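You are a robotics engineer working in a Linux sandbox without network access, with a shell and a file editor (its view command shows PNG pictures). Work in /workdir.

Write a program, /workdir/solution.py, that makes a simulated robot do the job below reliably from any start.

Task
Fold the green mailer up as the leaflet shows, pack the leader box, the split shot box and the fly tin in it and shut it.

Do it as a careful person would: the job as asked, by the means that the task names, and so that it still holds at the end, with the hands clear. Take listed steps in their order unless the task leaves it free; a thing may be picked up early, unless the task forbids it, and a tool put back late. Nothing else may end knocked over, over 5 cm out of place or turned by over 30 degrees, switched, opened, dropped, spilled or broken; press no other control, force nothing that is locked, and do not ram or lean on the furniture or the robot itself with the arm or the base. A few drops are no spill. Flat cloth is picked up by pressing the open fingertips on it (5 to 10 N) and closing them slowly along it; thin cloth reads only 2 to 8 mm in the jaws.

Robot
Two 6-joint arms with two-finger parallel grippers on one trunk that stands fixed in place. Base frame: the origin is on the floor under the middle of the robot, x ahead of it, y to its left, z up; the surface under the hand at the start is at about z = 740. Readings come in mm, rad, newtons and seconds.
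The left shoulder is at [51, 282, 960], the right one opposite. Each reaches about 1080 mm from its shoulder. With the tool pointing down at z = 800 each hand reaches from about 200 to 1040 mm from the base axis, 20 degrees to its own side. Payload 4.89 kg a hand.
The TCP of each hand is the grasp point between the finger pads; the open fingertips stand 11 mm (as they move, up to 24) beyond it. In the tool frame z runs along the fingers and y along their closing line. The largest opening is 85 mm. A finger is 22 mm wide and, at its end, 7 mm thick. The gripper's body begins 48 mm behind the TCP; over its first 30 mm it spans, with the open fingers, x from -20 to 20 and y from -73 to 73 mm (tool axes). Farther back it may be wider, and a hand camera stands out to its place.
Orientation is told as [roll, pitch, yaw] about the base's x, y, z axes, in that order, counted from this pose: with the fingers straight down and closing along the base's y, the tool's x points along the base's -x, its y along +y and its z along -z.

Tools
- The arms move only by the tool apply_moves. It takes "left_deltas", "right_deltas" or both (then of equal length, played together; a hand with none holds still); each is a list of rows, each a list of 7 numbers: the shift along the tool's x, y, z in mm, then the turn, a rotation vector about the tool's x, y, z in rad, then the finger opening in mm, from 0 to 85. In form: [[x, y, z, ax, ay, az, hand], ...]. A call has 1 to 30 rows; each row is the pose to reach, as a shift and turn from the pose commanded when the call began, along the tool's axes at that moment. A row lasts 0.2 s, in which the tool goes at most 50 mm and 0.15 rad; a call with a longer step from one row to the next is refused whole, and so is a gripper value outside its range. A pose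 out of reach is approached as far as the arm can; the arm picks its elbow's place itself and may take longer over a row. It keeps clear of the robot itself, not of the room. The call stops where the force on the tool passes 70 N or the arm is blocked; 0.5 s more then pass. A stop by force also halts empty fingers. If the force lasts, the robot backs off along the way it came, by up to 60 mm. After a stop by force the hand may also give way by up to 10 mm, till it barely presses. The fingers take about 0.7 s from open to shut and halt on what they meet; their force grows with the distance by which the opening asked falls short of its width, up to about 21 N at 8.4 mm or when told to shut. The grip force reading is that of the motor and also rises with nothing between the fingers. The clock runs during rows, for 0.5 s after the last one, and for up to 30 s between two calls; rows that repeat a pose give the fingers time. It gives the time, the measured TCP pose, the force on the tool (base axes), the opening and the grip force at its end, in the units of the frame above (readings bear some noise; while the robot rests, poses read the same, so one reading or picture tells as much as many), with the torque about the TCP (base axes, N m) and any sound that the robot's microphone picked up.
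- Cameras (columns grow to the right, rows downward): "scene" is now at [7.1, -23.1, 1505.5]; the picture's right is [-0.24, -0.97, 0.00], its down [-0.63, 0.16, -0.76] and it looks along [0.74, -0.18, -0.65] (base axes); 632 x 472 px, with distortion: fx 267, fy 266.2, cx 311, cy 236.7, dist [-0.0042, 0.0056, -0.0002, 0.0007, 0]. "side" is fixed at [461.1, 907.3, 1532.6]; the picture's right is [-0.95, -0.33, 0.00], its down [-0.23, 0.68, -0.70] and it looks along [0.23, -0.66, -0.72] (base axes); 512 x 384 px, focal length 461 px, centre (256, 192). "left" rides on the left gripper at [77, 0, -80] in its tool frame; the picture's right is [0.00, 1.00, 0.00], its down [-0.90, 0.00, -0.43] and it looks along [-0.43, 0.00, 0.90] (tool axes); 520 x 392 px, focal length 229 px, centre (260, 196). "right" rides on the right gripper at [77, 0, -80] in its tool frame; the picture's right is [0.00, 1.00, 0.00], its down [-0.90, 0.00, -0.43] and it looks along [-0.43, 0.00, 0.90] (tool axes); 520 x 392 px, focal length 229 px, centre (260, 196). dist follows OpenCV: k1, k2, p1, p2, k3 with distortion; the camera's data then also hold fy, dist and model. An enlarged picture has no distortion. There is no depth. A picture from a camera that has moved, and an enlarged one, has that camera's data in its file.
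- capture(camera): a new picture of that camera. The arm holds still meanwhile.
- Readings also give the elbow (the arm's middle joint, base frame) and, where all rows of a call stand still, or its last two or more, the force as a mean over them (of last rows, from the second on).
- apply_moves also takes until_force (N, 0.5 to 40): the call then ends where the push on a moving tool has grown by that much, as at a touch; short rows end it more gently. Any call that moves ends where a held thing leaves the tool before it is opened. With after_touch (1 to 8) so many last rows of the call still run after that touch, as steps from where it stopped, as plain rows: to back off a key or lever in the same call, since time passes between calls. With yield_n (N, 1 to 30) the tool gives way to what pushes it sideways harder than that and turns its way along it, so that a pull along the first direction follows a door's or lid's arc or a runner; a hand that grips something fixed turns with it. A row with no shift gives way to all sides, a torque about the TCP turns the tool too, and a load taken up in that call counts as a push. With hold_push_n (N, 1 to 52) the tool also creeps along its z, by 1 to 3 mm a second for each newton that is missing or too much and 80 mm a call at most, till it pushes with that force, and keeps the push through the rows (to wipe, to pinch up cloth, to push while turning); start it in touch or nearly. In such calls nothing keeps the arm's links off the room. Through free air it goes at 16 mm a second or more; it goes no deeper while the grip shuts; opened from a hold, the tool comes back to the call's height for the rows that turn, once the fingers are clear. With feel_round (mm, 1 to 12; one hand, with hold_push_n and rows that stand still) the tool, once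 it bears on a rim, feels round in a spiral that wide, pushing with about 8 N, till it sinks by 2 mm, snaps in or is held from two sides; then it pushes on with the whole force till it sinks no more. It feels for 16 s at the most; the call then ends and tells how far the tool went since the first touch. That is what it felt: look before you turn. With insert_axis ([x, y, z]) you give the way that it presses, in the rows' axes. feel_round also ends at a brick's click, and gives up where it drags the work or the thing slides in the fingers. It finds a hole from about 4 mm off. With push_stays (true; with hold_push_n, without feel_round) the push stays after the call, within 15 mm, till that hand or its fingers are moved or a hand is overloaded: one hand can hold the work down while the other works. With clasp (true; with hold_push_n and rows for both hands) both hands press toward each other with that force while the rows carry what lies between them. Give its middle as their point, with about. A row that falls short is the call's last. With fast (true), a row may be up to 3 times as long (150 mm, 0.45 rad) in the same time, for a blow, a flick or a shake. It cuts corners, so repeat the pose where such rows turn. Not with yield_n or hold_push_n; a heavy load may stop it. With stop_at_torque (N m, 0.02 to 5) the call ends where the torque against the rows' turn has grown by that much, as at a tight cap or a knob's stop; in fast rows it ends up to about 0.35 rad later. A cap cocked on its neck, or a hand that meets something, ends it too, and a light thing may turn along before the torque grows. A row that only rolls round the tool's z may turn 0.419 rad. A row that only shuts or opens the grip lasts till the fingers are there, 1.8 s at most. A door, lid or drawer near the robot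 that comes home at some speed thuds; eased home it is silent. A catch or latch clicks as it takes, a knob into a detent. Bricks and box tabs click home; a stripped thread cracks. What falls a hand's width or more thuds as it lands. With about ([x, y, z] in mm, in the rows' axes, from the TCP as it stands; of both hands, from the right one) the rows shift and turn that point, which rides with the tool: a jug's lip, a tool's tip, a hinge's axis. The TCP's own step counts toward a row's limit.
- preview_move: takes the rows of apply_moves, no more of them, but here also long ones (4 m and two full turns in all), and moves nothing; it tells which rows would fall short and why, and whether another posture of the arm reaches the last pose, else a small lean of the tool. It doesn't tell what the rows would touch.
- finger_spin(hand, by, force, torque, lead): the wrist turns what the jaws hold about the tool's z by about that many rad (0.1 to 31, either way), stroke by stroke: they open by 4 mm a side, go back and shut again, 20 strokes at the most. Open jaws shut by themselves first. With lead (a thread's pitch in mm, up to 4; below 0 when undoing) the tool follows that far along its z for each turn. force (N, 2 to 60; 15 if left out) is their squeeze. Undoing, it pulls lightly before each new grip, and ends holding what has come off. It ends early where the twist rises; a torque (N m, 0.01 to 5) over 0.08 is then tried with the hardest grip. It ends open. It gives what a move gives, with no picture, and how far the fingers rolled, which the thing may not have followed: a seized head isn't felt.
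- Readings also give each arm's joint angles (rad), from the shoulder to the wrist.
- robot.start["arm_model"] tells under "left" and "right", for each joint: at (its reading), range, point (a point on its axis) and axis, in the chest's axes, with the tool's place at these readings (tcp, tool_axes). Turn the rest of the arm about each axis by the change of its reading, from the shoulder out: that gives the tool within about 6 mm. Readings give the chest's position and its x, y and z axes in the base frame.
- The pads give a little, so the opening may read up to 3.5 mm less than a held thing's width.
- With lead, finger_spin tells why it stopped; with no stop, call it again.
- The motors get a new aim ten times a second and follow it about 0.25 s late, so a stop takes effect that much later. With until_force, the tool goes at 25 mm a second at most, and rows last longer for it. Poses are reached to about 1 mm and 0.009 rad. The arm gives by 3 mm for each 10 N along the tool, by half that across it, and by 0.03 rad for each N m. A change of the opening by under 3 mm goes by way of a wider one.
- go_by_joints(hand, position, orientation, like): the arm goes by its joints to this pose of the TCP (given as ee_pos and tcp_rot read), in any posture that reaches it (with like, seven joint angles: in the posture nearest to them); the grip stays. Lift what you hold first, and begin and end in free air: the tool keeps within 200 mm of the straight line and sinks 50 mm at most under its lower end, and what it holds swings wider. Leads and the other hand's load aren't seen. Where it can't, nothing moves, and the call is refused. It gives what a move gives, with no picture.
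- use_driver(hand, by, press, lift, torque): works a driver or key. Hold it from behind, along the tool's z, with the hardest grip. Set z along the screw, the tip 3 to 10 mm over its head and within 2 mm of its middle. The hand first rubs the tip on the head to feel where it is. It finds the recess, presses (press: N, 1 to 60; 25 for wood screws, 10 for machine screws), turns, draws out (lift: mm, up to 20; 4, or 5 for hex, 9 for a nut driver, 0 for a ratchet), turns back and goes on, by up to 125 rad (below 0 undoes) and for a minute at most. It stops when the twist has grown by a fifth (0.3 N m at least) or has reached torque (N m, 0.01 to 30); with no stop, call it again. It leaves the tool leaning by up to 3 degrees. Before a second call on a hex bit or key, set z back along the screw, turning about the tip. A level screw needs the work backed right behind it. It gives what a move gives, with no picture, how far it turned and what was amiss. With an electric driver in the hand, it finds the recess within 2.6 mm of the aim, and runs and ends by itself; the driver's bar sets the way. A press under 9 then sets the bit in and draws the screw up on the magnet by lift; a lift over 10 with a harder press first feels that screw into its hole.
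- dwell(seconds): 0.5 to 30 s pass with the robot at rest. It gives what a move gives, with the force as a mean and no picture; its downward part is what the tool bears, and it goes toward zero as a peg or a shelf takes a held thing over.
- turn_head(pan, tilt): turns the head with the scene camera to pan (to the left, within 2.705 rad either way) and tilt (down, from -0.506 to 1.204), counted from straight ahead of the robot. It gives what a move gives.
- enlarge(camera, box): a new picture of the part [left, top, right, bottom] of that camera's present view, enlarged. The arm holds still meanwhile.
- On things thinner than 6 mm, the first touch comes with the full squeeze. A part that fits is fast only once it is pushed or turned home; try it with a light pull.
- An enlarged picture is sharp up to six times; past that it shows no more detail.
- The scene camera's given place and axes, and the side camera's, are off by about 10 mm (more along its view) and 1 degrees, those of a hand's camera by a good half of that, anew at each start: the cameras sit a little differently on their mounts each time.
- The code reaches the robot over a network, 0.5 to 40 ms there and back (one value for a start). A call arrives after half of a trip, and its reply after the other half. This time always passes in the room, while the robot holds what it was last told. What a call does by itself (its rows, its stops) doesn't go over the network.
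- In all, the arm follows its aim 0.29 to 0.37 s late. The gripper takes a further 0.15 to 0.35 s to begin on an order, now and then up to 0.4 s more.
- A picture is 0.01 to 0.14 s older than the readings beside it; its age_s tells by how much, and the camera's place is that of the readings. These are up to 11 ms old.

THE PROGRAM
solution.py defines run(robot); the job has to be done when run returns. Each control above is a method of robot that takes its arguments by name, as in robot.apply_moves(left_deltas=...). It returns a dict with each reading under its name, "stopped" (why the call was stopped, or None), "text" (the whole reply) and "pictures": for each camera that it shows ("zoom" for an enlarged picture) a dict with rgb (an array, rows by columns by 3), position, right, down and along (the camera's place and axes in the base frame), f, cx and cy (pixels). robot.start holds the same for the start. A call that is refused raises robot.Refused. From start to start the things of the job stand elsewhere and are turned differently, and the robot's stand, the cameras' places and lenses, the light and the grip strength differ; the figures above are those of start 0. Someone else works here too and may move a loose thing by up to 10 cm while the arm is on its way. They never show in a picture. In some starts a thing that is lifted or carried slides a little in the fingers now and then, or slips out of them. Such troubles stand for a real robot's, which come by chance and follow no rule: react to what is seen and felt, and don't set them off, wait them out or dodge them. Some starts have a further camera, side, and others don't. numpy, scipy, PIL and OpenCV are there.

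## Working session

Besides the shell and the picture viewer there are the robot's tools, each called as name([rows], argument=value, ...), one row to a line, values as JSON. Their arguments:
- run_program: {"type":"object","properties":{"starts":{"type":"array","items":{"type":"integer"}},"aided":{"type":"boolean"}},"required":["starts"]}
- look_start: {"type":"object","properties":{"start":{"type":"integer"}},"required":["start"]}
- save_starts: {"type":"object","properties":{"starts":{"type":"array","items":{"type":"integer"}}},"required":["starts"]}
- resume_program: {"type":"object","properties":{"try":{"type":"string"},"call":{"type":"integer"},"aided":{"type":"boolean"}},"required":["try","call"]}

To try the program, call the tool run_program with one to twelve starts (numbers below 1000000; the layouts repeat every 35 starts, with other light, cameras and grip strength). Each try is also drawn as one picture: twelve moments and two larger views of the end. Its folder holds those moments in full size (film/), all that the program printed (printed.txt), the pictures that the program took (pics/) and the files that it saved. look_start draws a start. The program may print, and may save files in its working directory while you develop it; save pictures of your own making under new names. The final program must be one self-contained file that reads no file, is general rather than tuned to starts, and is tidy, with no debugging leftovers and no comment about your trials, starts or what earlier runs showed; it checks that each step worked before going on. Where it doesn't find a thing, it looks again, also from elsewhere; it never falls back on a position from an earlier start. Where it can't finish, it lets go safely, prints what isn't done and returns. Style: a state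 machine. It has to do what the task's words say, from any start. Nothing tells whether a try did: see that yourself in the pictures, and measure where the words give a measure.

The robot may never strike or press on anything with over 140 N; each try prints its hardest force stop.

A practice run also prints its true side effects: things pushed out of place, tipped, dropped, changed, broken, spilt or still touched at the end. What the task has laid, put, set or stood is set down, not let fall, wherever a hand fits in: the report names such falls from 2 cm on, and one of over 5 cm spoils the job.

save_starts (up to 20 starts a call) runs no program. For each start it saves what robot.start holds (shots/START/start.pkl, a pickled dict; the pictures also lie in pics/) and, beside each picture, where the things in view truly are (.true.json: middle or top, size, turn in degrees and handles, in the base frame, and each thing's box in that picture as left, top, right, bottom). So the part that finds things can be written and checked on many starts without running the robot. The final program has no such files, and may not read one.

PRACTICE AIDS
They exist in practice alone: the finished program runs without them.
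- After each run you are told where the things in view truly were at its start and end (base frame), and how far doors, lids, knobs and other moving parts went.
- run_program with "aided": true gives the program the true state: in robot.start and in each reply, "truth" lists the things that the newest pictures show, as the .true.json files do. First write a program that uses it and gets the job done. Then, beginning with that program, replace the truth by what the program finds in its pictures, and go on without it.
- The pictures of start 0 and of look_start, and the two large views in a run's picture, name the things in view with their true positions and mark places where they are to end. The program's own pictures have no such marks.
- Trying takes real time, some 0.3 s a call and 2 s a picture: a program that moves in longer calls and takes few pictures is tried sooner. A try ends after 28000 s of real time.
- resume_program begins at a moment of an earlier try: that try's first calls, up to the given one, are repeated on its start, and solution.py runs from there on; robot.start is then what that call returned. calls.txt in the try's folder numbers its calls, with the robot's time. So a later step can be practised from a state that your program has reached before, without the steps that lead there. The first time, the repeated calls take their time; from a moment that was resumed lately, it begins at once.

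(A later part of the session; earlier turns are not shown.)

```bash
cd /workdir && sed -n 1,520p solution.py
```

```text
"""Folds the green mailer, packs three things in it and shuts it.

The mailer's frame has its origin on the table under the middle of the base panel,
u to the mailer's right, v toward its lid and z up. Lengths are mm, angles degrees.
"""
import re
from collections import Counter, namedtuple
from contextlib import suppress
from itertools import chain, cycle

import cv2
import numpy as np
from scipy.spatial.transform import Rotation

X, Y, Z = np.eye(3)
HANDS = ("left", "right")
HAND = {-1: "left", 1: "right"}
SIDE = {"left": -1, "right": 1}
TOOL_DOWN = np.diag([-1.0, 1.0, -1.0])
TABLE_Z = 740.0


class Failure(Exception):
    """A step that cannot be brought off."""


# ---------------------------------------------------------------- geometry

def vec(*values):
    return np.array(values, float)


def unit(a):
    a = np.asarray(a, float)
    return a / np.linalg.norm(a)


def cos_sin(degrees):
    return np.cos(np.radians(degrees)), np.sin(np.radians(degrees))


def turn(axis, degrees):
    return cv2.Rodrigues(unit(axis) * np.radians(degrees))[0]


def frame(rotation=np.eye(3), origin=(0, 0, 0)):
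    f = np.eye(4)
    f[:3, :3], f[:3, 3] = rotation, origin
    return f


def carry(f, points):
    return np.asarray(points, float) @ f[:3, :3].T + f[:3, 3]


def table_frame(x, y, yaw):
    return frame(turn(Z, yaw), (x, y, TABLE_Z))


def wrapped(degrees, period=360):
    return (degrees + period / 2) % period - period / 2


def lack(value, wanted):
    return np.maximum(0, wanted - value)


def widened(points, margin):
    return np.vstack([np.reshape(points, (-1, 3)) + (i * margin, j * margin, 0) for i in (-1, 1) for j in (-1, 1)])


def steps(start, end, size):
    """Evenly spaced values after start, up to and with end."""
    return np.linspace(start, end, max(1, int(np.ceil(abs(end - start) / size))) + 1)[1:]


# ---------------------------------------------------------------- the mailer

CARD = 3.0
Panel = namedtuple("Panel", "parent hinge outward length outline")


def build_panels():
    """The blank as it lies flat: each panel's crease, reach from it and outline."""
    def whole(half):
        return half + [(-u, v) for u, v in half[::-1]]

    def flip(points, su, sv):
        return [(su * u, sv * v) for u, v in points]

    wall = [(94.8, 51.6), (94.8, 114.0)]
    notch = [(10.7, 114.0), (9.2, 108.7), (5.3, 104.8), (1.0, 103.5)]
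    ear = [(94.8, 54.6), (137, 55.3), (141, 59.3), (141, 96), (116.4, 110.6), (94.8, 112)]
    wing = [(87.1, 117.4), (99, 119.7), (112, 125.8), (129, 140.6), (141, 159), (141, 188), (87.1, 207.5)]
    flap = [(82.5, 214), (82.5, 248), (80.8, 256.5), (76, 264), (68.5, 268.8), (60, 270.5)]
    table = {"base": (None, (0, 0), (0, 1), 0, whole([(98.2, -51.6), (98.2, 51.6)])),
             "front wall": ("base", (0, -51.6), (0, -1), 62.4, flip(whole(wall + notch), 1, -1)),
             "back wall": ("base", (0, 51.6), (0, 1), 62.8, whole(wall)),
             "lid": ("back wall", (0, 114.4), (0, 1), 99.6, whole([(87.1, 114.4), (87.1, 214)])),
             "tuck flap": ("lid", (0, 214), (0, 1), 56.5, whole(flap))}
    for s, side in HAND.items():
        out = (s, 0)
        for name, parent, u0, u1, v0, v1 in (("outer wall", "base", 98.2, 161.2, 52.7, 52.7),
                                             ("wall top", side + " outer wall", 161.2, 168.1, 48.3, 48),
                                             ("inner wall", side + " wall top", 168.1, 228.7, 48, 45.6)):
            outline = flip([(u0, -v0), (u1, -v1), (u1, v1), (u0, v0)], s, 1)
            table[f"{side} {name}"] = (parent, (s * u0, 0), out, u1 - u0, outline)
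        table[side + " front ear"] = ("front wall", (s * 94.8, -78), out, 46.2, flip(ear, s, -1))
        table[side + " back ear"] = ("back wall", (s * 94.8, 78), out, 46.2, flip(ear, s, 1))
        table[side + " lid wing"] = ("lid", (s * 87.1, 173), out, 53.9, flip(wing, s, 1))
    return {name: Panel(parent, vec(*hinge, CARD / 2), vec(*out, 0), length, np.array(outline, float))
            for name, (parent, hinge, out, length, outline) in table.items()}


PANELS = build_panels()

# Size, then how each thing is laid down: its middle, the side of the finger held higher, its height in the fingers.
Thing = namedtuple("Thing", "length width height berth high_side grip")
THINGS = {"leader box": Thing(75, 52, 17, (49.5, 3), 1, 3),
          "fly tin": Thing(52, 52, 18, (-51.5, 19), -1, 3),
          "split shot box": Thing(60, 40, 17, (1.5, -9), 1, 5.5)}


def panel_frames(angles):
    """For each panel, the frame that takes its flat points to where they are when folded so."""
    frames = {"base": np.eye(4)}
    for name, panel in PANELS.items():
        if panel.parent:
            rotation = turn(np.cross(panel.outward, Z), angles.get(name, 0.0))
            frames[name] = frames[panel.parent] @ frame(rotation, panel.hinge - rotation @ panel.hinge)
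    return frames


# ---------------------------------------------------------------- the hands

Pose = namedtuple("Pose", "tip axes gap")
Load = namedtuple("Load", "hand name taken_from")
PAD_HALF_WIDTH, PAD_THICKNESS = 11.0, 7.0


def tip_length(gap):
    return np.interp(gap, [0, 20, 40, 60, 72, 85], [23.8, 24.1, 22.3, 18.8, 15.5, 10.8])


def aim(wrist, camera):
    """Tool axes with the wrist in one direction from the tips and the camera toward another."""
    z = -unit(wrist)
    x = unit(vec(*camera) - z * (z @ vec(*camera)))
    return np.column_stack([x, np.cross(z, x), z])


def tip_corners(axes, gap=0.0):
    """The outer corners of the fingertips, from the middle between them."""
    return np.array([axes @ (i * PAD_HALF_WIDTH, j * (gap / 2 + PAD_THICKNESS), 0)
                     for i in (-1, 1) for j in (-1, 1)])


def reach_toward(axes, direction, gap=0.0):
    return (tip_corners(axes, gap) @ direction).max()


def finger_points(gap):
    """Points along the fingers' edges, in tool axes from the middle between the tips."""
    pad = [(11, 0, 37), (11, 0, 0), (11, 7, 0), (11, 7, 37), (19, 7, 42), (19, 7, 60)]
    back = [(7, 7, 3), (7, 13, 14), (7, 13, 35), (13, 23, 44), (13, 32, 51)]
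    edge = np.vstack([np.linspace(a, b, 16) for line in (pad, back) for a, b in zip(line, line[1:])])
    return np.vstack([(edge + gap / 2 * Y) * (i, j, -1) for i in (-1, 1) for j in (-1, 1)])


def within(outline, points):
    """Which of the points lie inside the outline."""
    a, b = outline, np.roll(outline, -1, axis=0)
    x, y = points[:, :1], points[:, 1:2]
    crosses = (a[:, 1] > y) != (b[:, 1] > y)
    beyond = ((b[:, 0] - a[:, 0]) * (y - a[:, 1]) > (x - a[:, 0]) * (b[:, 1] - a[:, 1])) == (b[:, 1] > a[:, 1])
    return (crosses & beyond).sum(axis=1) % 2 == 1


def touching(angles, name, spot, axes, gap=0.0):
    """The pose in which the fingers just touch a panel's outer face, the tips at a spot of the blank."""
    f = panel_frames(angles)[name]
    local = f[:3, :3].T @ axes
    corners = tip_corners(local, gap)
    weights = np.exp(corners[:, 2] / 2)
    tip = vec(*spot, 0) - weights @ corners / weights.sum()
    points = tip + finger_points(gap) @ local.T
    tip[2] -= points[within(PANELS[name].outline, points), 2].max()
    return Pose(carry(f, tip), axes, gap)


def placed(f, pose):
    return Pose(carry(f, pose.tip), f[:3, :3] @ pose.axes, pose.gap)


def shifted(pose, by=(0, 0, 0), gap=None):
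    return Pose(pose.tip + vec(*by), pose.axes, pose.gap if gap is None else gap)


def pressing(pose, force):
    """Where to aim so that the springy arm, held up at this pose, exerts that force."""
    along = pose.axes[:, 2]
    return shifted(pose, 0.23 * vec(*force) + 0.25 * along * (along @ vec(*force)))


class Hands:
    """Moves the fingertips along poses given in the base frame."""
    ROWS, SPIN = 30, 0.14

    def __init__(self, robot):
        self.robot, self.reading = robot, robot.start
        self.clicks = 0
        self.aimed = {}
        self.load = None
        for hand in HANDS:
            self.adopt(hand, min(self.gap(hand), 85.0))

    def gap(self, hand):
        return self.reading[hand + "_finger_gap"]

    def force(self, hand):
        return vec(*self.reading[hand + "_ft_force"])

    def tool(self, hand):
        axes = Rotation.from_euler("xyz", self.reading[hand + "_tcp_rot"]).as_matrix() @ TOOL_DOWN
        return frame(axes, self.reading[hand + "_ee_pos"])

    def measured(self, hand, gap=None):
        gap = self.gap(hand) if gap is None else gap
        return placed(self.tool(hand), Pose(tip_length(gap) * Z, np.eye(3), gap))

    def adopt(self, hand, gap):
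        self.aimed[hand] = self.measured(hand, gap)

    def lost_load(self):
        return self.load is not None and abs(self.gap(self.load.hand) + 1 - THINGS[self.load.name].width) > 5

    def note(self, reading):
        self.reading = reading
        self.clicks += "click" in reading["text"]

    def wait(self, seconds):
        self.note(self.robot.dwell(seconds=seconds))

    def move(self, paths, step=45.0, **limits):
        """Plays one list of poses for each hand given, in step. Tells whether they ran through."""
        rows, hiccups = self.interpolate(paths, step), 0
        while any(rows.values()):
            batch = {hand: poses[:self.ROWS] for hand, poses in rows.items()}
            deltas = {hand + "_deltas": [self.delta(self.aimed[hand], pose) for pose in poses]
                      for hand, poses in batch.items()}
            self.note(self.robot.apply_moves(**deltas, **limits))
            stop = self.reading["stopped"] or ""
            if not stop and "short by" not in self.reading["text"]:
                self.aimed.update({hand: poses[-1] for hand, poses in batch.items()})
                rows = {hand: poses[self.ROWS:] for hand, poses in rows.items()}
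                continue
            # A stop makes both hands go slack where they are, also one that was holding the work down.
            number = re.search(r"row (\d+)", stop)
            reached = int(number.group(1)) if number else self.ROWS
            rows = {hand: rows[hand][min(len(rows[hand]), reached) - 1:] if hand in rows else [self.aimed[hand]]
                    for hand in (HANDS if stop else rows)}
            for hand, poses in rows.items():
                self.adopt(hand, poses[0].gap)
            jolt = "passed its limit" in stop and not any(hand + " hand" in stop for hand in paths)
            hiccups += 3 if jolt else 1
            if not (jolt or "held thing" in stop) or self.lost_load() or hiccups > 6:
                return False
            rows = self.interpolate(rows, step)
        return True

    def interpolate(self, paths, step):
        rows = {hand: [self.aimed[hand]] for hand in paths}
        for i in range(max(map(len, paths.values()))):
            legs = {}
            for hand, path in paths.items():
                a, b = rows[hand][-1], path[min(i, len(path) - 1)]
                legs[hand] = a, b, Rotation.from_matrix(a.axes.T @ b.axes).as_rotvec()
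            count = max(max(np.linalg.norm(self.delta(a, b)[:3]) / step, np.linalg.norm(twist) / self.SPIN, 1)
                        for a, b, twist in legs.values())
            for hand, (a, b, twist) in legs.items():
                rows[hand] += [Pose(a.tip + t * (b.tip - a.tip)
                                    + (1 - t) * (tip_length(b.gap) - tip_length(a.gap)) * a.axes[:, 2],
                                    a.axes @ cv2.Rodrigues(twist * t)[0], b.gap) for t in steps(0, 1, 1.0001 / count)]
        return {hand: poses[1:] for hand, poses in rows.items()}

    @staticmethod
    def delta(start, end):
        a, b = (pose.tip - tip_length(pose.gap) * pose.axes[:, 2] for pose in (start, end))
        twist = Rotation.from_matrix(start.axes.T @ end.axes).as_rotvec()
        return [float(value) for value in (*start.axes.T @ (b - a), *twist, end.gap)]



# ---------------------------------------------------------------- pictures

CAMERAS = ("scene", "left", "right")

# About how far a camera may sit from its given pose: along its own three axes, then about them.
MOUNT_PLAY = {"scene": (10, 10, 25, 1, 1, 1), **dict.fromkeys(HANDS, (6, 6, 6, 0.7, 0.7, 0.7))}


def sample(image, pixels):
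    pixels = np.asarray(pixels, np.float32)
    return cv2.remap(image, pixels[..., 0], pixels[..., 1], cv2.INTER_LINEAR, borderMode=cv2.BORDER_REPLICATE)


def best_match(candidates):
    return max(candidates, key=lambda candidate: candidate[1])


def camera_frame(picture):
    return frame(np.column_stack([picture[key] for key in ("right", "down", "along")]), picture["position"])


def pinhole(pose, f, centre, points):
    local = carry(np.linalg.inv(pose), points)
    return centre + f * local[..., :2] / np.maximum(local[..., 2:], 1)


def tint(rgb):
    """Red and blue against green, as logarithms: much the same in light and in shade."""
    rgb = cv2.GaussianBlur(rgb.astype(np.float32), (0, 0), 0.7) + 4
    return np.log(rgb[..., [0, 2]] / rgb[..., 1:2])


def wood_tint(tints):
    """The table's tint, from samples among which many may be of the green card."""
    return np.median(tints[tints[:, 0] > np.percentile(tints[:, 0], 80) - 0.25], axis=0)


class View:
    """A picture, with its colours told relative to that of the table."""

    def __init__(self, camera, picture, wood, mounts):
        self.camera, self.mounts = camera, mounts
        self.given = camera_frame(picture)
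        self.f, self.centre = picture["f"], vec(picture["cx"], picture["cy"]) - 0.5
        self.size = vec(*picture["rgb"].shape[1::-1])
        self.levels = np.log(np.float32(picture["rgb"]) + 30)
        self.light = np.log(picture["rgb"].mean(axis=2, dtype=np.float32) + 4)
        self.tint = tint(picture["rgb"]) - np.float32(wood)
        self.green = np.clip(self.tint @ np.float32([-2.2, -1.2]), 0, 1)

    @property
    def pose(self):
        return self.given @ self.mounts[self.camera]

    def project(self, points):
        return pinhole(self.pose, self.f, self.centre, points)

    def shows(self, pixels, margin=0):
        return ((pixels >= margin) & (pixels <= self.size - 1 - margin)).all(axis=-1)


class Eyes:
    """Takes enlarged pictures and keeps what is learnt about the cameras."""

    def __init__(self, robot, hands):
        self.robot, self.hands = robot, hands
        self.lenses = dict(robot.start["pictures"])
        self.seats = {hand: np.linalg.inv(hands.tool(hand)) @ camera_frame(self.lenses[hand]) for hand in HANDS}
        self.mounts = {camera: np.eye(4) for camera in CAMERAS}
        self.wood = {}

    def turn_head(self, pan, tilt):
        self.hands.note(self.robot.turn_head(pan=pan, tilt=tilt))
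        self.lenses["scene"] = self.robot.capture(camera="scene")["pictures"]["scene"]

    def view(self, camera, points):
        """A view that just takes in the points."""
        lens = self.lenses[camera]
        pose = self.hands.tool(camera) @ self.seats[camera] if camera in HANDS else camera_frame(lens)
        pixels = pinhole(pose @ self.mounts[camera], lens["f"], vec(lens["cx"], lens["cy"]), points)
        size = vec(*lens["rgb"].shape[1::-1])
        low = np.clip(pixels.min(axis=0), 0, size - 40)
        high = np.clip(pixels.max(axis=0), low + 40, size)
        picture = self.robot.enlarge(camera=camera, box=[int(value) for value in (*low, *high)])["pictures"]["zoom"]
        if camera not in self.wood:
            plain = View(camera, picture, (0, 0), self.mounts)
            pixels = Chart((600, -500), (1000, 300), 10).pixels(plain).reshape(-1, 2)
            self.wood[camera] = wood_tint(sample(plain.tint, pixels[None, plain.shows(pixels)])[0])
        return View(camera, picture, self.wood[camera], self.mounts)


class Chart:
    """A grid on the table; its rows run along x and its columns along y."""

    def __init__(self, low, high, cell):
        self.low, self.cell = vec(*low), cell
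        self.x, self.y = np.meshgrid(*(np.arange(a, b, cell) for a, b in zip(low, high)), indexing="ij")

    def points(self, height=0.0):
        return np.dstack([self.x, self.y, np.full(self.x.shape, TABLE_Z + height)])

    def pixels(self, view, height=0.0):
        return view.project(self.points(height))

    def cells(self, points):
        return ((np.asarray(points)[..., :2] - self.low) / self.cell)[..., ::-1]

    def cover(self, polygons):
        return filled(self.x.shape, [self.cells(polygon) for polygon in polygons])

    def distance(self, mask):
        return self.cell * cv2.distanceTransform(np.uint8(~mask), cv2.DIST_L2, 5)

    def away_from(self, point):
        return np.hypot(self.x - point[0], self.y - point[1])


TABLE = Chart((300, -860), (1200, 700), 4.0)


def filled(shape, polygons):
    mask = np.zeros(shape, np.uint8)
    for polygon in polygons:
        cv2.fillPoly(mask, [np.int32(np.clip(polygon, -1e4, 1e4) * 16)], 1, shift=4)
    return mask > 0


def patches(mask, least):
    """The connected patches of a mask with at least so many cells, the largest first."""
    count, labels, stats, _ = cv2.connectedComponentsWithStats(np.uint8(mask))
    areas = stats[:, cv2.CC_STAT_AREA]
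    return [labels == i for i in sorted(range(1, count), key=lambda i: -areas[i]) if areas[i] >= least]


def find_table(view):
    """The x of the table's near edge and the y of its right end."""
    light = cv2.blur(sample(view.light, TABLE.pixels(view)), (2, 2))
    x, y = TABLE.x[:, 0], TABLE.y[0]
    rise = np.median((np.roll(light, -2, 0) - np.roll(light, 2, 0))[:, abs(y) < 450], axis=1)
    edge = x[np.argmax(np.convolve(rise, np.ones(4), "same") * (x > 330) * (x < 750))]
    rise = np.median((np.roll(light, -2, 1) - np.roll(light, 2, 1))[x > edge + 100], axis=0)
    return edge, y[np.argmax(np.convolve(rise, np.ones(4), "same") * (y > -830) * (y < -450))]


def find_clutter(view):
    """Where the table is hidden by something, going by its colour and by dark marks."""
    pixels = TABLE.pixels(view)
    light = sample(view.light, pixels)
    marked = cv2.morphologyEx(light, cv2.MORPH_BLACKHAT, np.ones((7, 7), np.uint8)) > 0.22
    return marked | (np.linalg.norm(sample(view.tint, pixels) - np.float32([0.01, -0.05]), axis=2) > 0.21)


# ---------------------------------------------------------------- seeing the mailer

def build_rim():
    """Points round every panel: its number, the point, the way out and whether the card is cut there."""
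    rows = []
    for number, panel in enumerate(PANELS.values()):
        for a, b in zip(panel.outline, np.roll(panel.outline, -1, axis=0)):
            count = int(np.linalg.norm(b - a) / 7.5)
            out = unit((b - a)[::-1] * (1, -1))
            if within(panel.outline, ((a + b) / 2 + out / 2)[None])[0]:
                out = -out
            rows += [(number, *(a + (b - a) * (i + 0.5) / count), CARD / 2, *out, 0) for i in range(count)]
    rows = np.array(rows)
    joined = np.any([within(panel.outline, rows[:, 1:3] + rows[:, 4:6]) for panel in PANELS.values()], axis=0)
    return rows[:, 0].astype(int), rows[:, 1:4], rows[:, 4:7], ~joined


RIM_PANEL, RIM_POINT, RIM_OUT, RIM_CUT = build_rim()


class Mailer:
    """Where the mailer lies and how far each of its creases is folded."""

    def __init__(self, x, y, yaw, angles):
        self.x, self.y, self.yaw = x, y, yaw
        self.angles = {name: angles.get(name, 0.0) for name in PANELS if name != "base"}
        self.place = table_frame(x, y, yaw)
        self.frames = self.place @ np.array(list(panel_frames(angles).values()))

    def bent(self, changes):
        return Mailer(self.x, self.y, self.yaw, {**self.angles, **changes})

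    def moved(self, dx, dy, dyaw):
        return Mailer(self.x + dx, self.y + dy, self.yaw + dyaw, self.angles)

    def outlines(self):
        return [carry(f, np.insert(panel.outline, 2, CARD / 2, axis=1))
                for f, panel in zip(self.frames, PANELS.values())]

    def rim(self, which, points):
        frames = self.frames[RIM_PANEL[which]]
        return np.einsum("nij,nj->ni", frames[:, :3, :3], points) + frames[:, :3, 3]

    def depth(self, eye, points):
        """How far behind each point the ray from the eye first meets the card."""
        distance = np.linalg.norm(points - eye, axis=1)
        first = np.full(len(points), np.inf)
        for inverse, panel in zip(np.linalg.inv(self.frames), PANELS.values()):
            start, ray = carry(inverse, eye), (points - eye) @ inverse[:3, :3].T
            t = (CARD / 2 - start[2]) / (ray[:, 2] + 1e-9)
            hit = (t > 0) & within(panel.outline, start + t[:, None] * ray)
            first[hit] = np.minimum(first, (t - 1) * distance)[hit]
        return first

    def edges(self, view):
        """The rim points at which green should be seen to end, their pixels and a millimetre outward in pixels."""
        eye, every = view.pose[:3, 3], np.arange(len(RIM_POINT))
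        rotations = self.frames[RIM_PANEL, :3, :3]
        sight = np.einsum("nij,ni->nj", rotations, eye - self.rim(every, RIM_POINT))
        distance = np.linalg.norm(sight, axis=1, keepdims=True)
        sight /= distance
        face = np.sign(sight[:, 2:])
        facing = (sight * RIM_OUT).sum(axis=1, keepdims=True)
        across = RIM_OUT * abs(sight[:, 2:]) - face * facing * Z
        across /= np.linalg.norm(across, axis=1, keepdims=True) + 1e-9
        flat = RIM_POINT + face * CARD / 2 * Z
        points, beyond = self.rim(every, flat), self.rim(every, flat + 4.5 * across)
        pixels = view.project(points)
        seen = ((self.depth(eye, self.rim(every, flat - 2 * across)) > -1)
                & (abs(sight[:, 2]) > 0.12) & view.shows(pixels, 8))
        behind = self.depth(eye, beyond)
        seen &= np.isinf(behind) | (RIM_CUT & (facing[:, 0] > 0.4) & (behind > -5))
        return every[seen], flat[seen], pixels[seen], (view.project(beyond) - pixels)[seen] / 4.5
```

View /workdir/my/a.png

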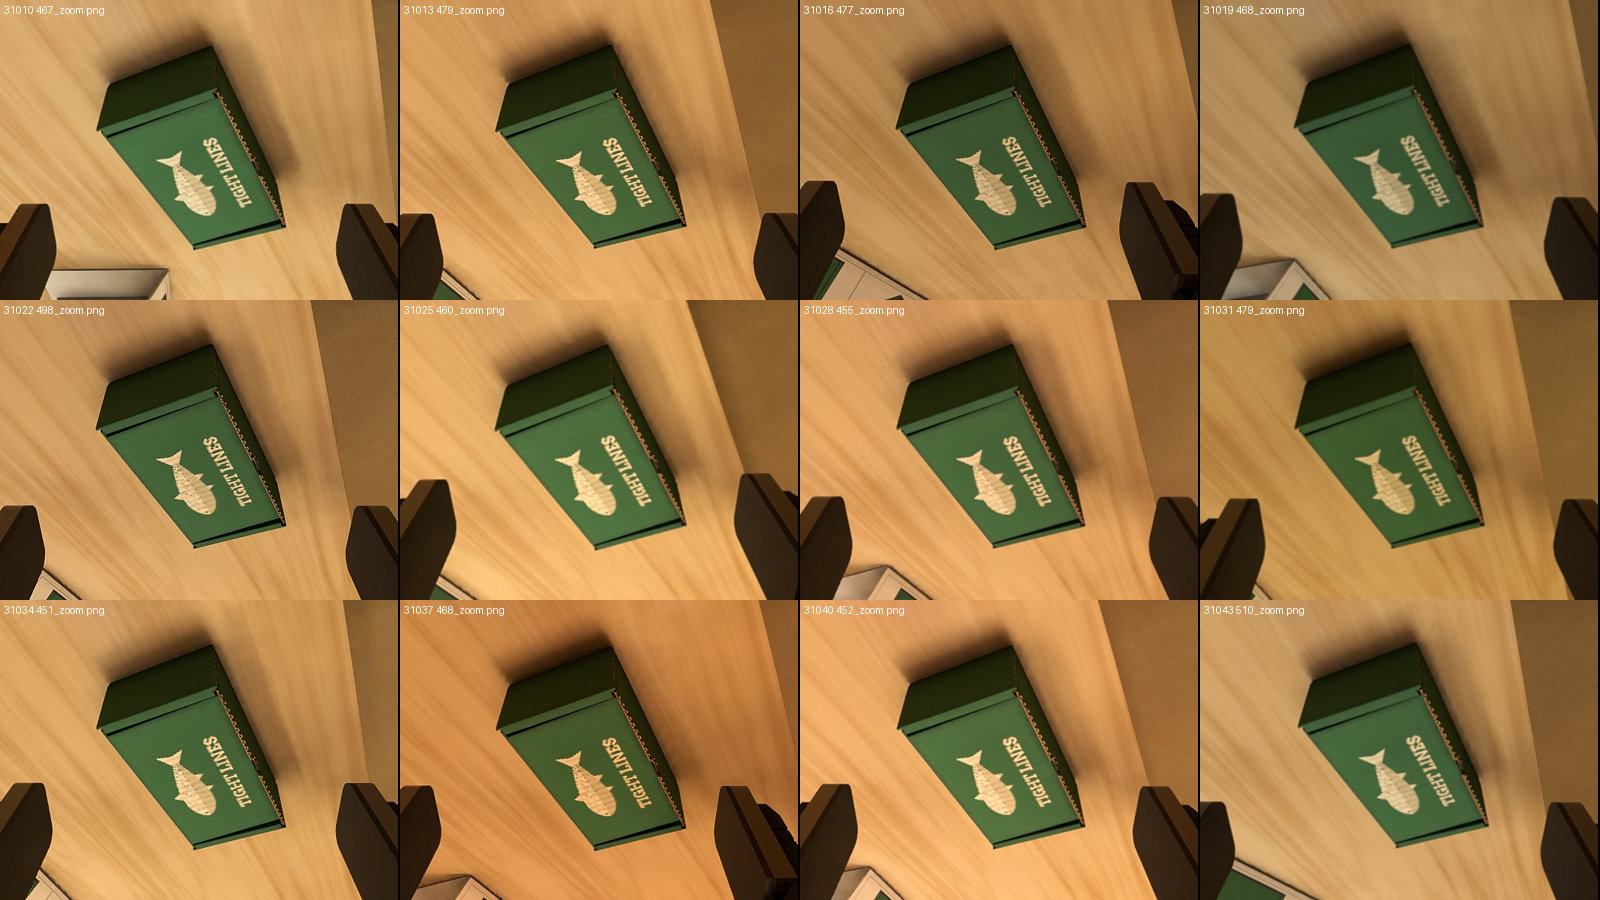

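View /workdir/runs/062_start31043/film.png

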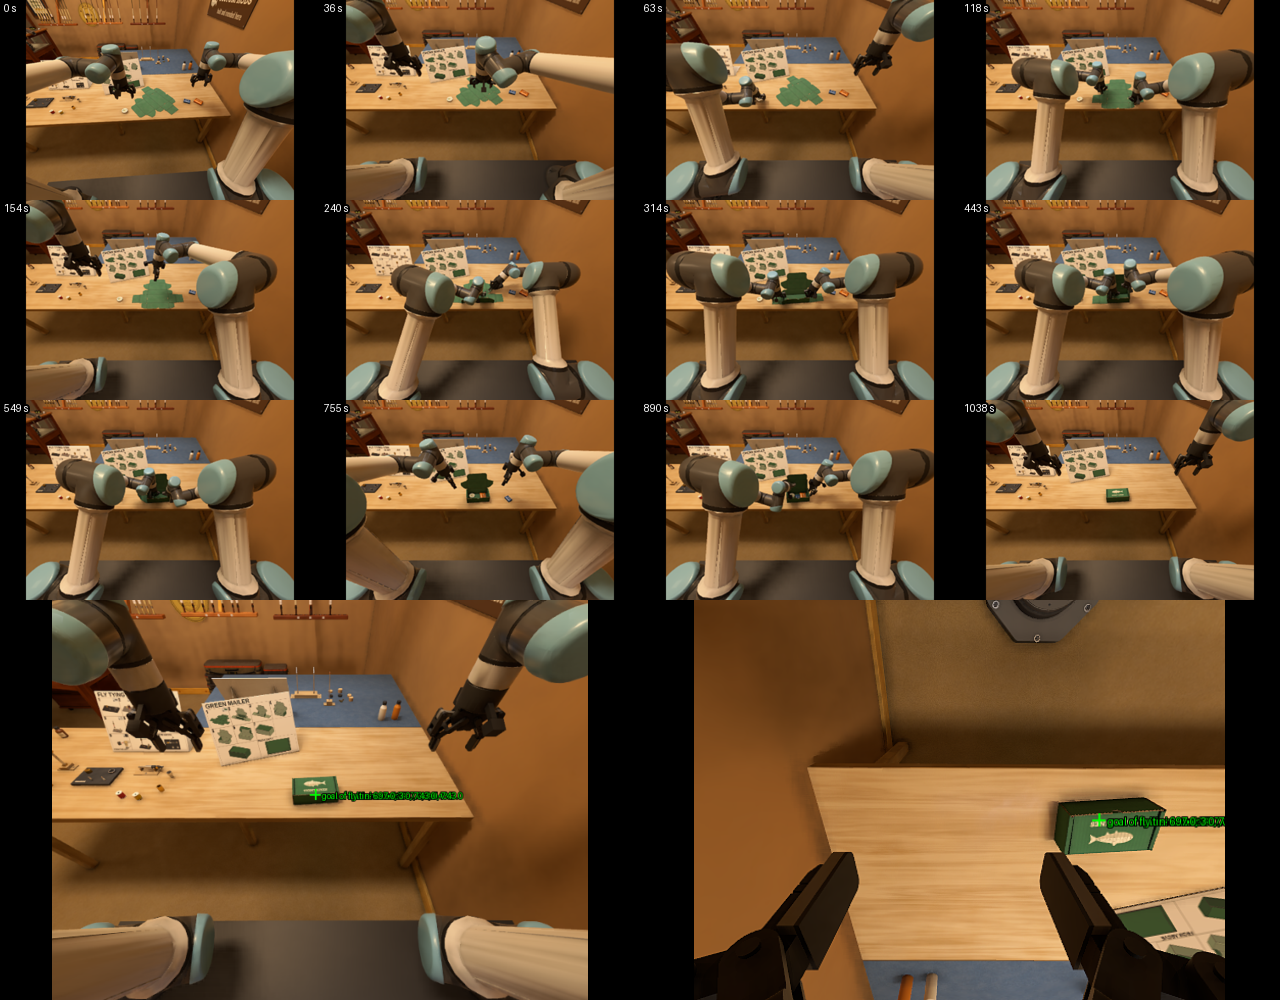

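```bash
cd /workdir && sed -n 520,1080p solution.py
```

```text
def edge_search(view, pixels, outward, reach):
    """How far outward from each pixel the green ends, and how clearly."""
    offsets = np.arange(-reach - 1.5, reach + 1.51, 0.25)
    green = sample(view.green, pixels[:, None] + offsets[:, None] * outward[:, None])
    drop, offsets = green[:, :-12] - green[:, 12:], offsets[6:-6]
    best = np.argmax(cv2.blur(drop, (7, 1)) * (1 - 0.5 * (offsets / reach) ** 2), axis=1)
    return offsets[best], drop[np.arange(len(best)), best]


def support(mailer, views):
    """For every edge point that should be seen, whether it is."""
    found = [[False]]
    for view in views:
        which, _, pixels, outward = mailer.edges(view)
        if len(which):
            found.append(edge_search(view, pixels, outward, 1.5)[1] > 0.3)
    return np.concatenate(found)


def fit_edges(mailer, views, reaches, creases=(), cameras=()):
    """Fits the mailer's place, the named creases and the named cameras' mounts to the edges in the views."""
    mounts = views[0].mounts
    first = dict(mounts)
    spread = np.concatenate([(1, 30, 30, 10), np.full(len(creases), 6), *(MOUNT_PLAY[camera] for camera in cameras)])

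    def apply(change):
        for camera, six in zip(cameras, change[4 + len(creases):].reshape(-1, 6)):
            mounts[camera] = first[camera] @ frame(cv2.Rodrigues(np.radians(six[3:]))[0], six[:3])
        angles = {name: mailer.angles[name] + by for name, by in zip(creases, change[4:])}
        return Mailer(mailer.x + change[1], mailer.y + change[2], mailer.yaw + change[3], {**mailer.angles, **angles})

    def misses(change):
        model = apply(change)
        return np.concatenate([((view.project(model.rim(which, flat)) - found) * across).sum(axis=1) + change[0]
                               for view, which, flat, found, across in matches])

    change = np.zeros(len(spread))
    for reach in reaches:
        model, matches = apply(change), []
        for view in views:
            which, flat, pixels, outward = model.edges(view)
            if len(which):
                offset, clarity = edge_search(view, pixels, outward, reach)
                along = view.project(model.rim(which, flat + np.cross(RIM_OUT[which], Z))) - pixels
                across = along[:, ::-1] * (1, -1)
                across /= (across * outward).sum(axis=1, keepdims=True)
                clear = clarity > 0.3
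                matches.append((view, which[clear], flat[clear],
                                (pixels + offset[:, None] * outward)[clear], across[clear]))
        if not matches:
            break
        miss = misses(change)
        slopes = np.column_stack([(misses(change + 0.05 * one) - miss) / 0.05 for one in np.eye(len(change))])
        step = np.zeros(len(change))
        for scale in np.geomspace(reach, max(0.8, reach / 5), 4):
            weighted = slopes.T * 0.3 / (1 + ((miss + slopes @ step) / scale) ** 2) ** 2
            step = -np.linalg.solve(weighted @ slopes + np.diag(spread ** -2.0), weighted @ miss + change / spread ** 2)
        change = change + step
    return apply(change)


def silhouette(mailer, view, shrink=3):
    return filled(view.green[::shrink, ::shrink].shape,
                  [view.project(outline) / shrink for outline in mailer.outlines()])


def overlap(a, b):
    return (a & b).sum() / max(1, (a | b).sum())


def likeness(mailer, views):
    """How well the mailer's edges and its silhouette match the views."""
    cover = np.mean([overlap(silhouette(mailer, view), view.green[::3, ::3] > 0.5) for view in views])
    return cover + (support(mailer, views) - 0.5).sum() / 500


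def follow(guesses, views, creases):
    """The first guess, fitted; or a clearly better match from another guess or with the named creases less folded."""
    def best(mailers):
        return max(mailers, key=lambda mailer: likeness(mailer, views))

    def refit(mailer):
        rough = fit_edges(mailer, views, (12, 8))
        return best(fit_edges(rough, views, (8, 5, 3, 2), free) for free in (list(mailer.angles), ()))

    fits = list(map(refit, guesses))
    expected = fits[0]
    for name in creases:
        shortfalls = steps(max(guess.angles[name] for guess in guesses), -15, 7)
        fits = [refit(best([fit] + [fit.bent({name: angle}) for angle in shortfalls])) for fit in fits]
    return best(fits) if likeness(best(fits), views) > likeness(expected, views) + 0.055 else expected


def locate_mailer(view, angles, yaws=range(-270, 90, 6)):
    """Searches the whole view for a mailer folded so. Gives it and how well it matches."""
    def on_table(mask):
        moments = cv2.moments(np.uint8(mask))
        ray = view.pose[:3, :3] @ vec(*(vec(moments["m10"], moments["m01"]) / moments["m00"] - view.centre), view.f)
        return (view.pose[:3, 3] + ray * (TABLE_Z - view.pose[2, 3]) / ray[2])[:2]

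    best = None, 0.0
    green = cv2.morphologyEx(np.uint8(cv2.blur(view.green, (3, 3)) > 0.55), cv2.MORPH_OPEN, np.ones((3, 3), np.uint8))
    for patch in patches(green, 400)[:3]:
        middle = on_table(patch)
        for yaw in yaws:
            mailer = Mailer(*middle, yaw, angles)
            for _ in range(5):
                shape = silhouette(mailer, view, 1)
                if shape.any():
                    best = best_match([best, (mailer, overlap(shape, patch))])
                    mailer = mailer.moved(*(middle - on_table(shape)), 0)
    return best


# ---------------------------------------------------------------- seeing the things

def thing_outline(name, lying):
    thing = THINGS[name]
    ring = np.column_stack(cos_sin(np.arange(0, 360, 15)))
    if thing.length > thing.width:
        ring /= abs(ring).max(axis=1, keepdims=True)
    return carry(lying, np.insert(ring * (thing.length / 2, thing.width / 2), 2, thing.height, axis=1))


def thing_colour(view, name):
    red, blue = view.tint[..., 0], view.tint[..., 1]
    if name == "leader box":
        return (red > 0.15) & (red + 0.3 * blue > 0.11)
    if name == "split shot box":
        return (blue > 0.44) & (red < -0.24)
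    return (red < -0.09) & (blue > 0.11) & (blue < 0.4) & (red > -0.35)


def grain(image):
    """The squared slope of an image as complex numbers, alike for a rise and a fall across the same line."""
    along_x, along_y = np.gradient(np.atleast_3d(cv2.GaussianBlur(np.float32(image), (0, 0), 1.0)), axis=(0, 1))
    return ((along_x + 1j * along_y) ** 2).sum(axis=2)


def find_thing(view, name, chart, floor=0.0):
    """The frame of a thing on the chart and how well the outline and the colour of its top match there."""
    def matching(image, stencil):
        return cv2.filter2D(np.float32(image), -1, np.float32(stencil), borderType=cv2.BORDER_CONSTANT)

    thing = THINGS[name]
    pixels = chart.pixels(view, floor + thing.height)
    edges = grain(sample(view.levels, pixels))
    edges *= view.shows(pixels) / (abs(edges) + 0.0012)
    colour = sample(np.float32(thing_colour(view, name)), pixels) * view.shows(pixels)
    reach = chart.cell * (55 // chart.cell)
    patch, best = Chart((-reach, -reach), (reach + 0.1, reach + 0.1), chart.cell), (None, 0.0)
    for yaw in range(0, 180, 2 if thing.length > thing.width else 180):
        c, s = cos_sin(yaw)
        u, v = c * patch.x + s * patch.y, c * patch.y - s * patch.x
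        inward = (np.minimum(thing.length / 2 - abs(u), thing.width / 2 - abs(v)) if thing.length > thing.width
                  else thing.width / 2 - np.hypot(u, v))
        top = np.clip(inward / chart.cell + 0.5, 0, 1)
        outline = grain(top)
        outline /= abs(outline).sum()
        match = (matching(edges.real, outline.real) + matching(edges.imag, outline.imag)
                 + 0.5 * matching(colour, top / top.sum() - (1 - top) / (1 - top).sum()))
        cell = np.argmax(match)
        if match.flat[cell] > best[1]:
            best = table_frame(chart.x.flat[cell], chart.y.flat[cell], yaw), match.flat[cell]
    return best


# ---------------------------------------------------------------- room on the table

SHOULDERS = {"left": vec(60, 420), "right": vec(60, -420)}
REACH = 890.0
BLANK_MIDDLE = vec(0, 40, 0)
WORK_HALF_WIDTH = 280.0
SQUARE = -90.0

# Inner corners of the blank's outline, each with the outward directions of its two edges; opposite ones cage it.
Nook = namedtuple("Nook", "corner normals")
CAGES = [(Nook(vec(-s * 141, -52.7), np.array([(-s, 0), (0, -1)])),
          Nook(vec(s * u, v), np.array([(s, 0), (s * du, dv)])))[::order]
         for s in (-1, 1) for order in (-1, 1) for u, v, du, dv in ((141, 52.7, 0, 1), (87.1, 207.5, 0.34, 0.94))]


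def nearer_hand(point):
    return "left" if point[1] > 0 else "right"


def roll_of(pose):
    """How far a hand is turned from having its camera toward the robot."""
    return np.degrees(np.arctan2(-pose.axes[1, 0], -pose.axes[0, 0]))


def hand_balls(pose):
    """Middles and radii of balls that together enclose a hand."""
    half = pose.gap / 2
    balls = np.array([(0, half + 1, 8, 10), (0, half + 3, 28, 12), (0, half + 18, 55, 18), (0, 50, 88, 25),
                      (0, 0, 110, 45), (0, 0, 170, 45), (0, 0, 230, 55), (80, 0, 125, 30), (-40, 0, 125, 25)])
    balls = np.vstack([balls * (1, side, -1, 1) for side in (-1, 1)])
    return pose.tip + balls[:, :3] @ pose.axes.T, balls[:, 3]


def station_of(mailer):
    """The x and y of the blank's middle, and its yaw."""
    return vec(*carry(mailer.place, BLANK_MIDDLE)[:2], SQUARE + wrapped(mailer.yaw - SQUARE))


def travel_of(change):
    """About how far the blank's rim goes between two stations."""
    return np.linalg.norm(change * (1, 1, 4))


def blank_points(stations, points):
    """Points of the flat blank at each station."""
    c, s = cos_sin(stations[:, 2:])
    u, v = (np.reshape(points, (-1, 3)) - BLANK_MIDDLE).T[:2]
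    return stations[:, None, :2] + np.dstack([c * u - s * v, s * u + c * v])


def nook_tips(stations, nook, play):
    """Where shut upright fingertips stand in a nook at each station."""
    c, s = cos_sin(stations[:, 2:])
    u, v = nook.normals.T
    normals = np.dstack([c * u - s * v, s * u + c * v])
    offsets = np.linalg.solve(normals, abs(normals) @ [[PAD_HALF_WIDTH], [PAD_THICKNESS]] + play)
    return blank_points(stations, (*nook.corner, 0))[:, 0] + offsets[..., 0]


class Bench:
    """The table as surveyed: its near edge, its right end and the room left by what is not part of the job."""

    def __init__(self, view, mailer, things):
        self.edge, self.end = find_table(view)
        top = (TABLE.x > self.edge + 20) & (TABLE.y > self.end + 20)
        top &= TABLE.distance(TABLE.cover(mailer.outlines())) > 10
        top &= TABLE.distance(TABLE.cover([thing_outline(*thing) for thing in things.items()])) > 35
        self.room = TABLE.distance(np.any([TABLE.y < self.end] + patches(find_clutter(view) & top, 120), axis=0))

    def room_at(self, points):
        return sample(self.room, TABLE.cells(points))

    def crowding(self, stations, margin):
        return lack(self.room_at(blank_points(stations, RIM_POINT[RIM_CUT][::3])).min(axis=1), margin)

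    def workplace(self):
        """The station at which to fold: square to the robot, on the table, with room for both arms."""
        grid = Chart((self.edge + 120, -150), (800, 100), 5)
        x, y = grid.x.ravel(), grid.y.ravel()
        stations = np.column_stack([x, y, np.full(len(x), SQUARE)])
        cost = (self.crowding(stations, 35) ** 2 + 0.2 * abs(x - 670) + 1.5 * lack(x, self.edge + 150)
                + 0.3 * abs(y) + 3 * lack(y, self.end + 580))
        return stations[np.argmin(cost)]

    def slide_path(self, mailer, goal, things):
        """The stations that take the blank to a spot where it can be turned, and on to the goal."""
        def by_way_of(spot):
            corners = [start, vec(*spot, start[2]), vec(*spot, goal[2]), goal]
            return np.vstack([np.linspace(a, b, int(np.ceil(travel_of(b - a) / 20)), endpoint=False)
                              for a, b in zip(corners, corners[1:])] + [goal])

        def cost(stations):
            rim = blank_points(stations, RIM_POINT[RIM_CUT][::3])
            met = sum(np.linalg.norm(rim - lying[:2, 3], axis=2).min() < 65 for lying in things.values())
            strain = lack(np.max([self.leeway(cage, stations) for cage in CAGES], axis=0), 20)
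            overhang = lack(rim[..., 0].min(), self.edge - 25)
            return (self.crowding(stations, 30) ** 2 + strain ** 2 + 2).sum() + 3 * overhang + 30 * met

        start = station_of(mailer)
        spots = Chart((self.edge + 150, -220), (765, 120), 20)
        return min(map(by_way_of, [start[:2], goal[:2], *zip(spots.x.ravel(), spots.y.ravel())]), key=cost)

    def leeway(self, cage, stations):
        """By how much, at each station, both fingertips of a cage are within reach, on the table and uncrossed."""
        left, right = tips = [nook_tips(stations, nook, 10) for nook in cage]
        return np.min([left[:, 1] - right[:, 1] - 30, left[:, 0] - self.edge + 15, right[:, 0] - self.edge + 15]
                      + [REACH + 20 - np.linalg.norm(tip - SHOULDERS[hand], axis=1)
                         for hand, tip in zip(HANDS, tips)], axis=0)

    def stroke(self, stations):
        """The cage in which the hands can follow the stations farthest, and these stations."""
        def extent(cage):
            leeway = self.leeway(cage, stations)
            return np.cumprod(leeway > 0).sum(), leeway.min()

        cage = max(CAGES, key=extent)
        return cage, stations[:extent(cage)[0]]

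    @staticmethod
    def needed_room(stations):
        """How far each spot is from the room needed to slide the blank so and to fold it at the end."""
        swept = TABLE.cover([outline for panel in PANELS.values()
                             for outline in blank_points(stations, np.insert(panel.outline, 2, 0, axis=1))])
        return np.minimum(TABLE.distance(swept) - 20,
                          abs(TABLE.y - stations[-1, 1]) - WORK_HALF_WIDTH).astype(np.float32)

    def parking_spot(self, name, things, stations):
        """A free place near a thing that is in the way."""
        now = things[name][:2, 3]
        hand = nearer_hand(now)
        faults = [lack(self.needed_room(stations), 60), lack(self.room, 90), lack(TABLE.x, self.edge + 90),
                  lack(TABLE.y, self.end + 200), lack(REACH, TABLE.away_from(SHOULDERS[hand]))]
        faults += [lack(TABLE.away_from(lying[:2, 3]), 115) for other, lying in things.items() if other != name]
        best = np.argmin(TABLE.away_from(now) + sum(fault * (5 + fault) for fault in faults))
        return table_frame(TABLE.x.flat[best], TABLE.y.flat[best], SQUARE)

    def in_the_way(self, things, stations):
        needed = self.needed_room(stations)
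        return [name for name, lying in things.items()
                if sample(needed, TABLE.cells(thing_outline(name, lying)[None])).min() < 0]

    def awkwardness(self, hand, pose, obstacles):
        """How badly a pose at the table suits: too near something, too far out, or leaning away from the robot."""
        middles, radii = hand_balls(pose)
        gaps = np.minimum(np.linalg.norm(middles[:, None] - obstacles, axis=2).min(axis=1),
                          self.room_at(middles[None])[0])
        wrist = (pose.tip - 260 * pose.axes[:, 2])[:2]
        return (lack((gaps - radii).min(), 15) ** 2 + 3 * lack(wrist[1], self.end + 170)
                + lack(125, abs(roll_of(pose))) ** 2
                + 3 * lack(REACH, np.linalg.norm(wrist - SHOULDERS[hand]))
                + 0.5 * np.linalg.norm(wrist - SHOULDERS[hand] / 3))


# ---------------------------------------------------------------- moving and looking about the mailer

def blend(at, stations, values):
    return vec(*(np.interp(at, stations, column) for column in zip(*values)))


def standing(u, v, axes, gap, height):
    """The pose whose lowest fingertip corner is at that height."""
    return Pose(vec(u, v, height + reach_toward(axes, -Z, gap)), axes, gap)


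def aside(hand):
    return Pose(vec(SIDE[hand] * 220, -50, 130), aim(Z, -Y), 0)


def lookout(hand):
    s = SIDE[hand]
    return Pose(vec(s * 180, -70, 240), aim((0.25 * s, -0.1, 1), (s, -0.45, 0)), 85)


def home(hand):
    """A pose in the base frame, clear of the table and out of the head's view."""
    return Pose(vec(480, -SIDE[hand] * 340, 1150), TOOL_DOWN, 85)


class Worker:
    """Keeps track of the mailer and moves the hands along poses given in its frame."""

    def __init__(self, robot):
        self.hands = Hands(robot)
        self.eyes = Eyes(robot, self.hands)
        self.mailer = self.bench = None
        self.folded = {}

    @property
    def place(self):
        return self.mailer.place

    @property
    def angles(self):
        return self.mailer.angles

    def bent(self, changes):
        return {**self.angles, **changes}

    def local(self, pose):
        return placed(np.linalg.inv(self.place), pose)

    def at(self, hand):
        return self.local(self.hands.aimed[hand])

    def really_at(self, hand):
        return self.local(self.hands.measured(hand))

    def felt(self, hand):
        return self.place[:3, :3].T @ self.hands.force(hand)

    def go(self, paths, step=45.0):
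        through = self.hands.move({hand: [placed(self.place, pose) for pose in path]
                                   for hand, path in paths.items()}, step)
        if self.hands.lost_load():
            raise Failure(f"the {self.hands.load.name} is not in the fingers")
        if not through:
            raise Failure("a hand was held up on its way")

    def lower(self, hand, pose):
        """Toward a pose, till the hand or its load meets something."""
        self.hands.move({hand: [placed(self.place, pose)]}, 3, until_force=5)

    def travel(self, targets, height=100.0):
        """Up, across and down to each hand's pose, turning the way that the wrist allows."""
        paths = {}
        for hand, pose in targets.items():
            up, over = (shifted(end, lack(end.tip[2], height) * Z) for end in (self.at(hand), pose))
            paths[hand] = [up, over, pose]
            if abs(roll_of(placed(self.place, up)) - roll_of(placed(self.place, over))) > 160:
                paths[hand].insert(1, Pose((up.tip + over.tip) / 2, self.local(home(hand)).axes, pose.gap))
        self.go(paths)

    def go_home(self):
        self.hands.move({hand: [home(hand)] for hand in HANDS})

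    def let_go(self):
        """Takes a load back to where it stood, eases both hands off whatever they touch and lifts them clear."""
        if self.hands.load and not self.hands.lost_load():
            with suppress(Failure):
                self.travel({self.hands.load.hand: self.hands.load.taken_from})
        self.hands.load, paths = None, {}
        for hand in HANDS:
            gap = self.hands.gap(hand)
            now = self.hands.measured(hand, min(85, gap + 12) if gap > 1.5 else 0)
            back = shifted(now, -now.axes[:, 2] * np.clip(TABLE_Z + 240 - now.tip[2], 0, 75))
            paths[hand] = [now, now, now, back, shifted(back, lack(back.tip[2], TABLE_Z + 240) * Z)]
        self.hands.move(paths, step=15)

    def viewpoint(self, hand, target, distance, axes):
        """The pose from which a hand's camera looks straight at the target."""
        seat = self.eyes.seats[hand]
        return Pose(target - axes @ (seat[:3, 3] + distance * seat[:3, 2] - tip_length(85) * Z), axes, 85)

    def view(self, camera, margin=30):
        return self.eyes.view(camera, widened(np.vstack(self.mailer.outlines()), margin))

    def overview(self):
        self.go_home()
        return self.eyes.view("scene", Chart((400, -800), (1200, 640), 20).points().reshape(-1, 3))

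    def look_around(self, margin):
        """Views of the table from one place after the other, taken with the hands' cameras."""
        for x, y in ((600, -350), (600, 350), (820, -250), (820, 250), (600, 0)):
            hand = nearer_hand((x, y))
            self.hands.move({hand: [self.viewpoint(hand, vec(x, y, TABLE_Z), 460, TOOL_DOWN)]})
            view = self.eyes.view(hand, widened((x, y, TABLE_Z), margin))
            self.go_home()
            yield view

    def observe(self, expected):
        """Looks with all three cameras where the mailer is now, and whether the creases are folded as expected."""
        guesses = [Mailer(self.mailer.x, self.mailer.y, self.mailer.yaw, {**self.folded, **expected}), self.mailer]
        for _ in range(3):
            self.travel({hand: lookout(hand) for hand in HANDS})
            extent = widened(np.vstack([outline for guess in guesses for outline in guess.outlines()]), 30)
            views = [self.eyes.view(camera, extent) for camera in CAMERAS]
            mailer = follow(guesses, views, expected)
            if support(mailer, views).mean() > 0.62:
                self.mailer = mailer
                return views
            view = self.overview()
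            found, _ = best_match(locate_mailer(view, guess.angles) for guess in guesses)
            if found:
                found = fit_edges(found, [view], (15, 8, 4))
                guesses = [found.bent(guess.angles) for guess in guesses]
        raise Failure("the mailer cannot be made out")

    def confirm(self, expected, tolerance, besides=()):
        """Checks that a fold has taken, and notes it together with the creases that it bends by the way."""
        self.folded.update(besides)
        self.observe(expected)
        for name, angle in expected.items():
            if self.angles[name] < angle - tolerance:
                raise Failure(f"the {name} stays at {self.angles[name]:.0f} degrees")
        self.folded.update(expected)


# ---------------------------------------------------------------- folding

LID_SPRUNG_BACK = {"back wall": 91, "lid": 51, "tuck flap": 55}


def side_angles(hand, outer, top, inner):
    return {hand + " outer wall": outer, hand + " wall top": top, hand + " inner wall": inner}


def beside_edge(name, offset):
    panel = PANELS[name]
    tip = vec(*panel.hinge[:2], 8) + offset + panel.outward * (panel.length + PAD_HALF_WIDTH + 8)
    return Pose(tip, aim(Z, panel.outward), 0)


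def scoop(name, offset, radius, angle, lean):
    """A fingertip under a panel that is hinged on the table, leaning away from its crease."""
    panel = PANELS[name]
    c, s = cos_sin(lean)
    axes = aim(s * panel.outward + c * Z, panel.outward)
    c, s = cos_sin(angle)
    corner = panel.hinge + offset + panel.outward * (radius * c + CARD / 2 * s) + Z * (radius * s - CARD / 2 * c)
    tip = corner + PAD_HALF_WIDTH * axes[:, 0]
    return Pose(vec(*tip[:2], max(tip[2], 1 + reach_toward(axes, -Z))), axes, 0)


def spanning(hand, point, finger, lean, gap):
    """The jaws open along v with one fingertip, the near (1) or the far (-1), at a point."""
    c, s = cos_sin(lean)
    return Pose(point + finger * gap / 2 * vec(0, c, s), aim((0, -s, c), SIDE[hand] * X), gap)


class Folder(Worker):
    """The folds of the leaflet. Card springs back, so each is bent well past its angle and held there."""

    def bear_down(self, hand, force):
        now = self.at(hand)
        self.go({hand: [pressing(standing(*now.tip[:2], now.axes, now.gap, CARD), -force * Z)]}, step=6)

    def let_up(self, hand):
        now = self.at(hand)
        self.go({hand: [standing(*self.really_at(hand).tip[:2], now.axes, now.gap, 12)]}, step=12)

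    def rub_up(self, hand, name, offset, squeeze, angle):
        """Presses a fingertip against a flat panel's edge and rubs it up along its arc."""
        panel = PANELS[name]
        outward, length, axes = panel.outward, panel.length, aim(Z, panel.outward)

        def on_arc(a, radius):
            c, s = cos_sin(a)
            return Pose(hinge + outward * (radius * c + PAD_HALF_WIDTH) + Z * (radius * s - 1.3), axes, 0)

        hinge = panel.hinge + offset
        if carry(panel_frames(self.angles)[name], hinge + length * outward)[2] > 17:
            return
        for attempt in range(3):
            bite = 2.5
            self.go({hand: [on_arc(0, length + 8), on_arc(0, length - bite)]}, step=4)
            for _ in range(4):
                missing = squeeze + 2 * attempt - self.felt(hand) @ outward
                if missing < 2:
                    break
                bite += np.clip(missing / 2.2, 1, 5)
                self.go({hand: [on_arc(0, length - bite)] * 2}, step=3)
            error = (self.really_at(hand).tip - hinge) @ outward - PAD_HALF_WIDTH - length
            if abs(error) > 12:
                raise Failure(f"the edge of the {name} is not felt where it was seen")
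            hinge, bite = hinge + error * outward, bite + error
            self.go({hand: [on_arc(a, length - bite) for a in (*steps(0, 9, 1.5), *steps(9, 30, 3.5))]})
            follows = self.felt(hand) @ outward > 2
            self.go({hand: [on_arc(a, length - np.interp(a, [30, 70], [bite, 2])) for a in steps(30, angle, 5)]})
            self.go({hand: [on_arc(angle - 8, length + 12)]
                     + [on_arc(a, length + 16) for a in steps(angle - 8, 20, 20)]})
            if follows:
                return
        raise Failure(f"the {name} does not come up off the table")

    def raise_front_wall(self):
        name, offset = "front wall", -25 * X

        def under(a, radius=52):
            return scoop(name, offset, radius, a, np.interp(a, [10, 40], [20, 35]))

        self.travel({"left": beside_edge(name, offset), "right": standing(-15, 20, aim((0, 0.5, 1), -Y), 0, 12)})
        self.bear_down("right", 38)
        self.rub_up("left", name, offset, 14, 60)
        self.go({"left": [under(5, 80), under(8, 66), under(8, 55)] + [under(a) for a in steps(8, 153, 7)]})
        self.hands.wait(20)
        self.go({"left": [under(a) for a in steps(153, 70, 12)] + [under(60, 90)]})
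        self.let_up("right")
        self.confirm({name: 87}, 12, {"left front ear": -12, "right front ear": -12})

    def raise_back_wall(self):
        """The back wall has no free edge: one of its ears is raised, pinched and used as a handle."""
        name = "right back ear"
```

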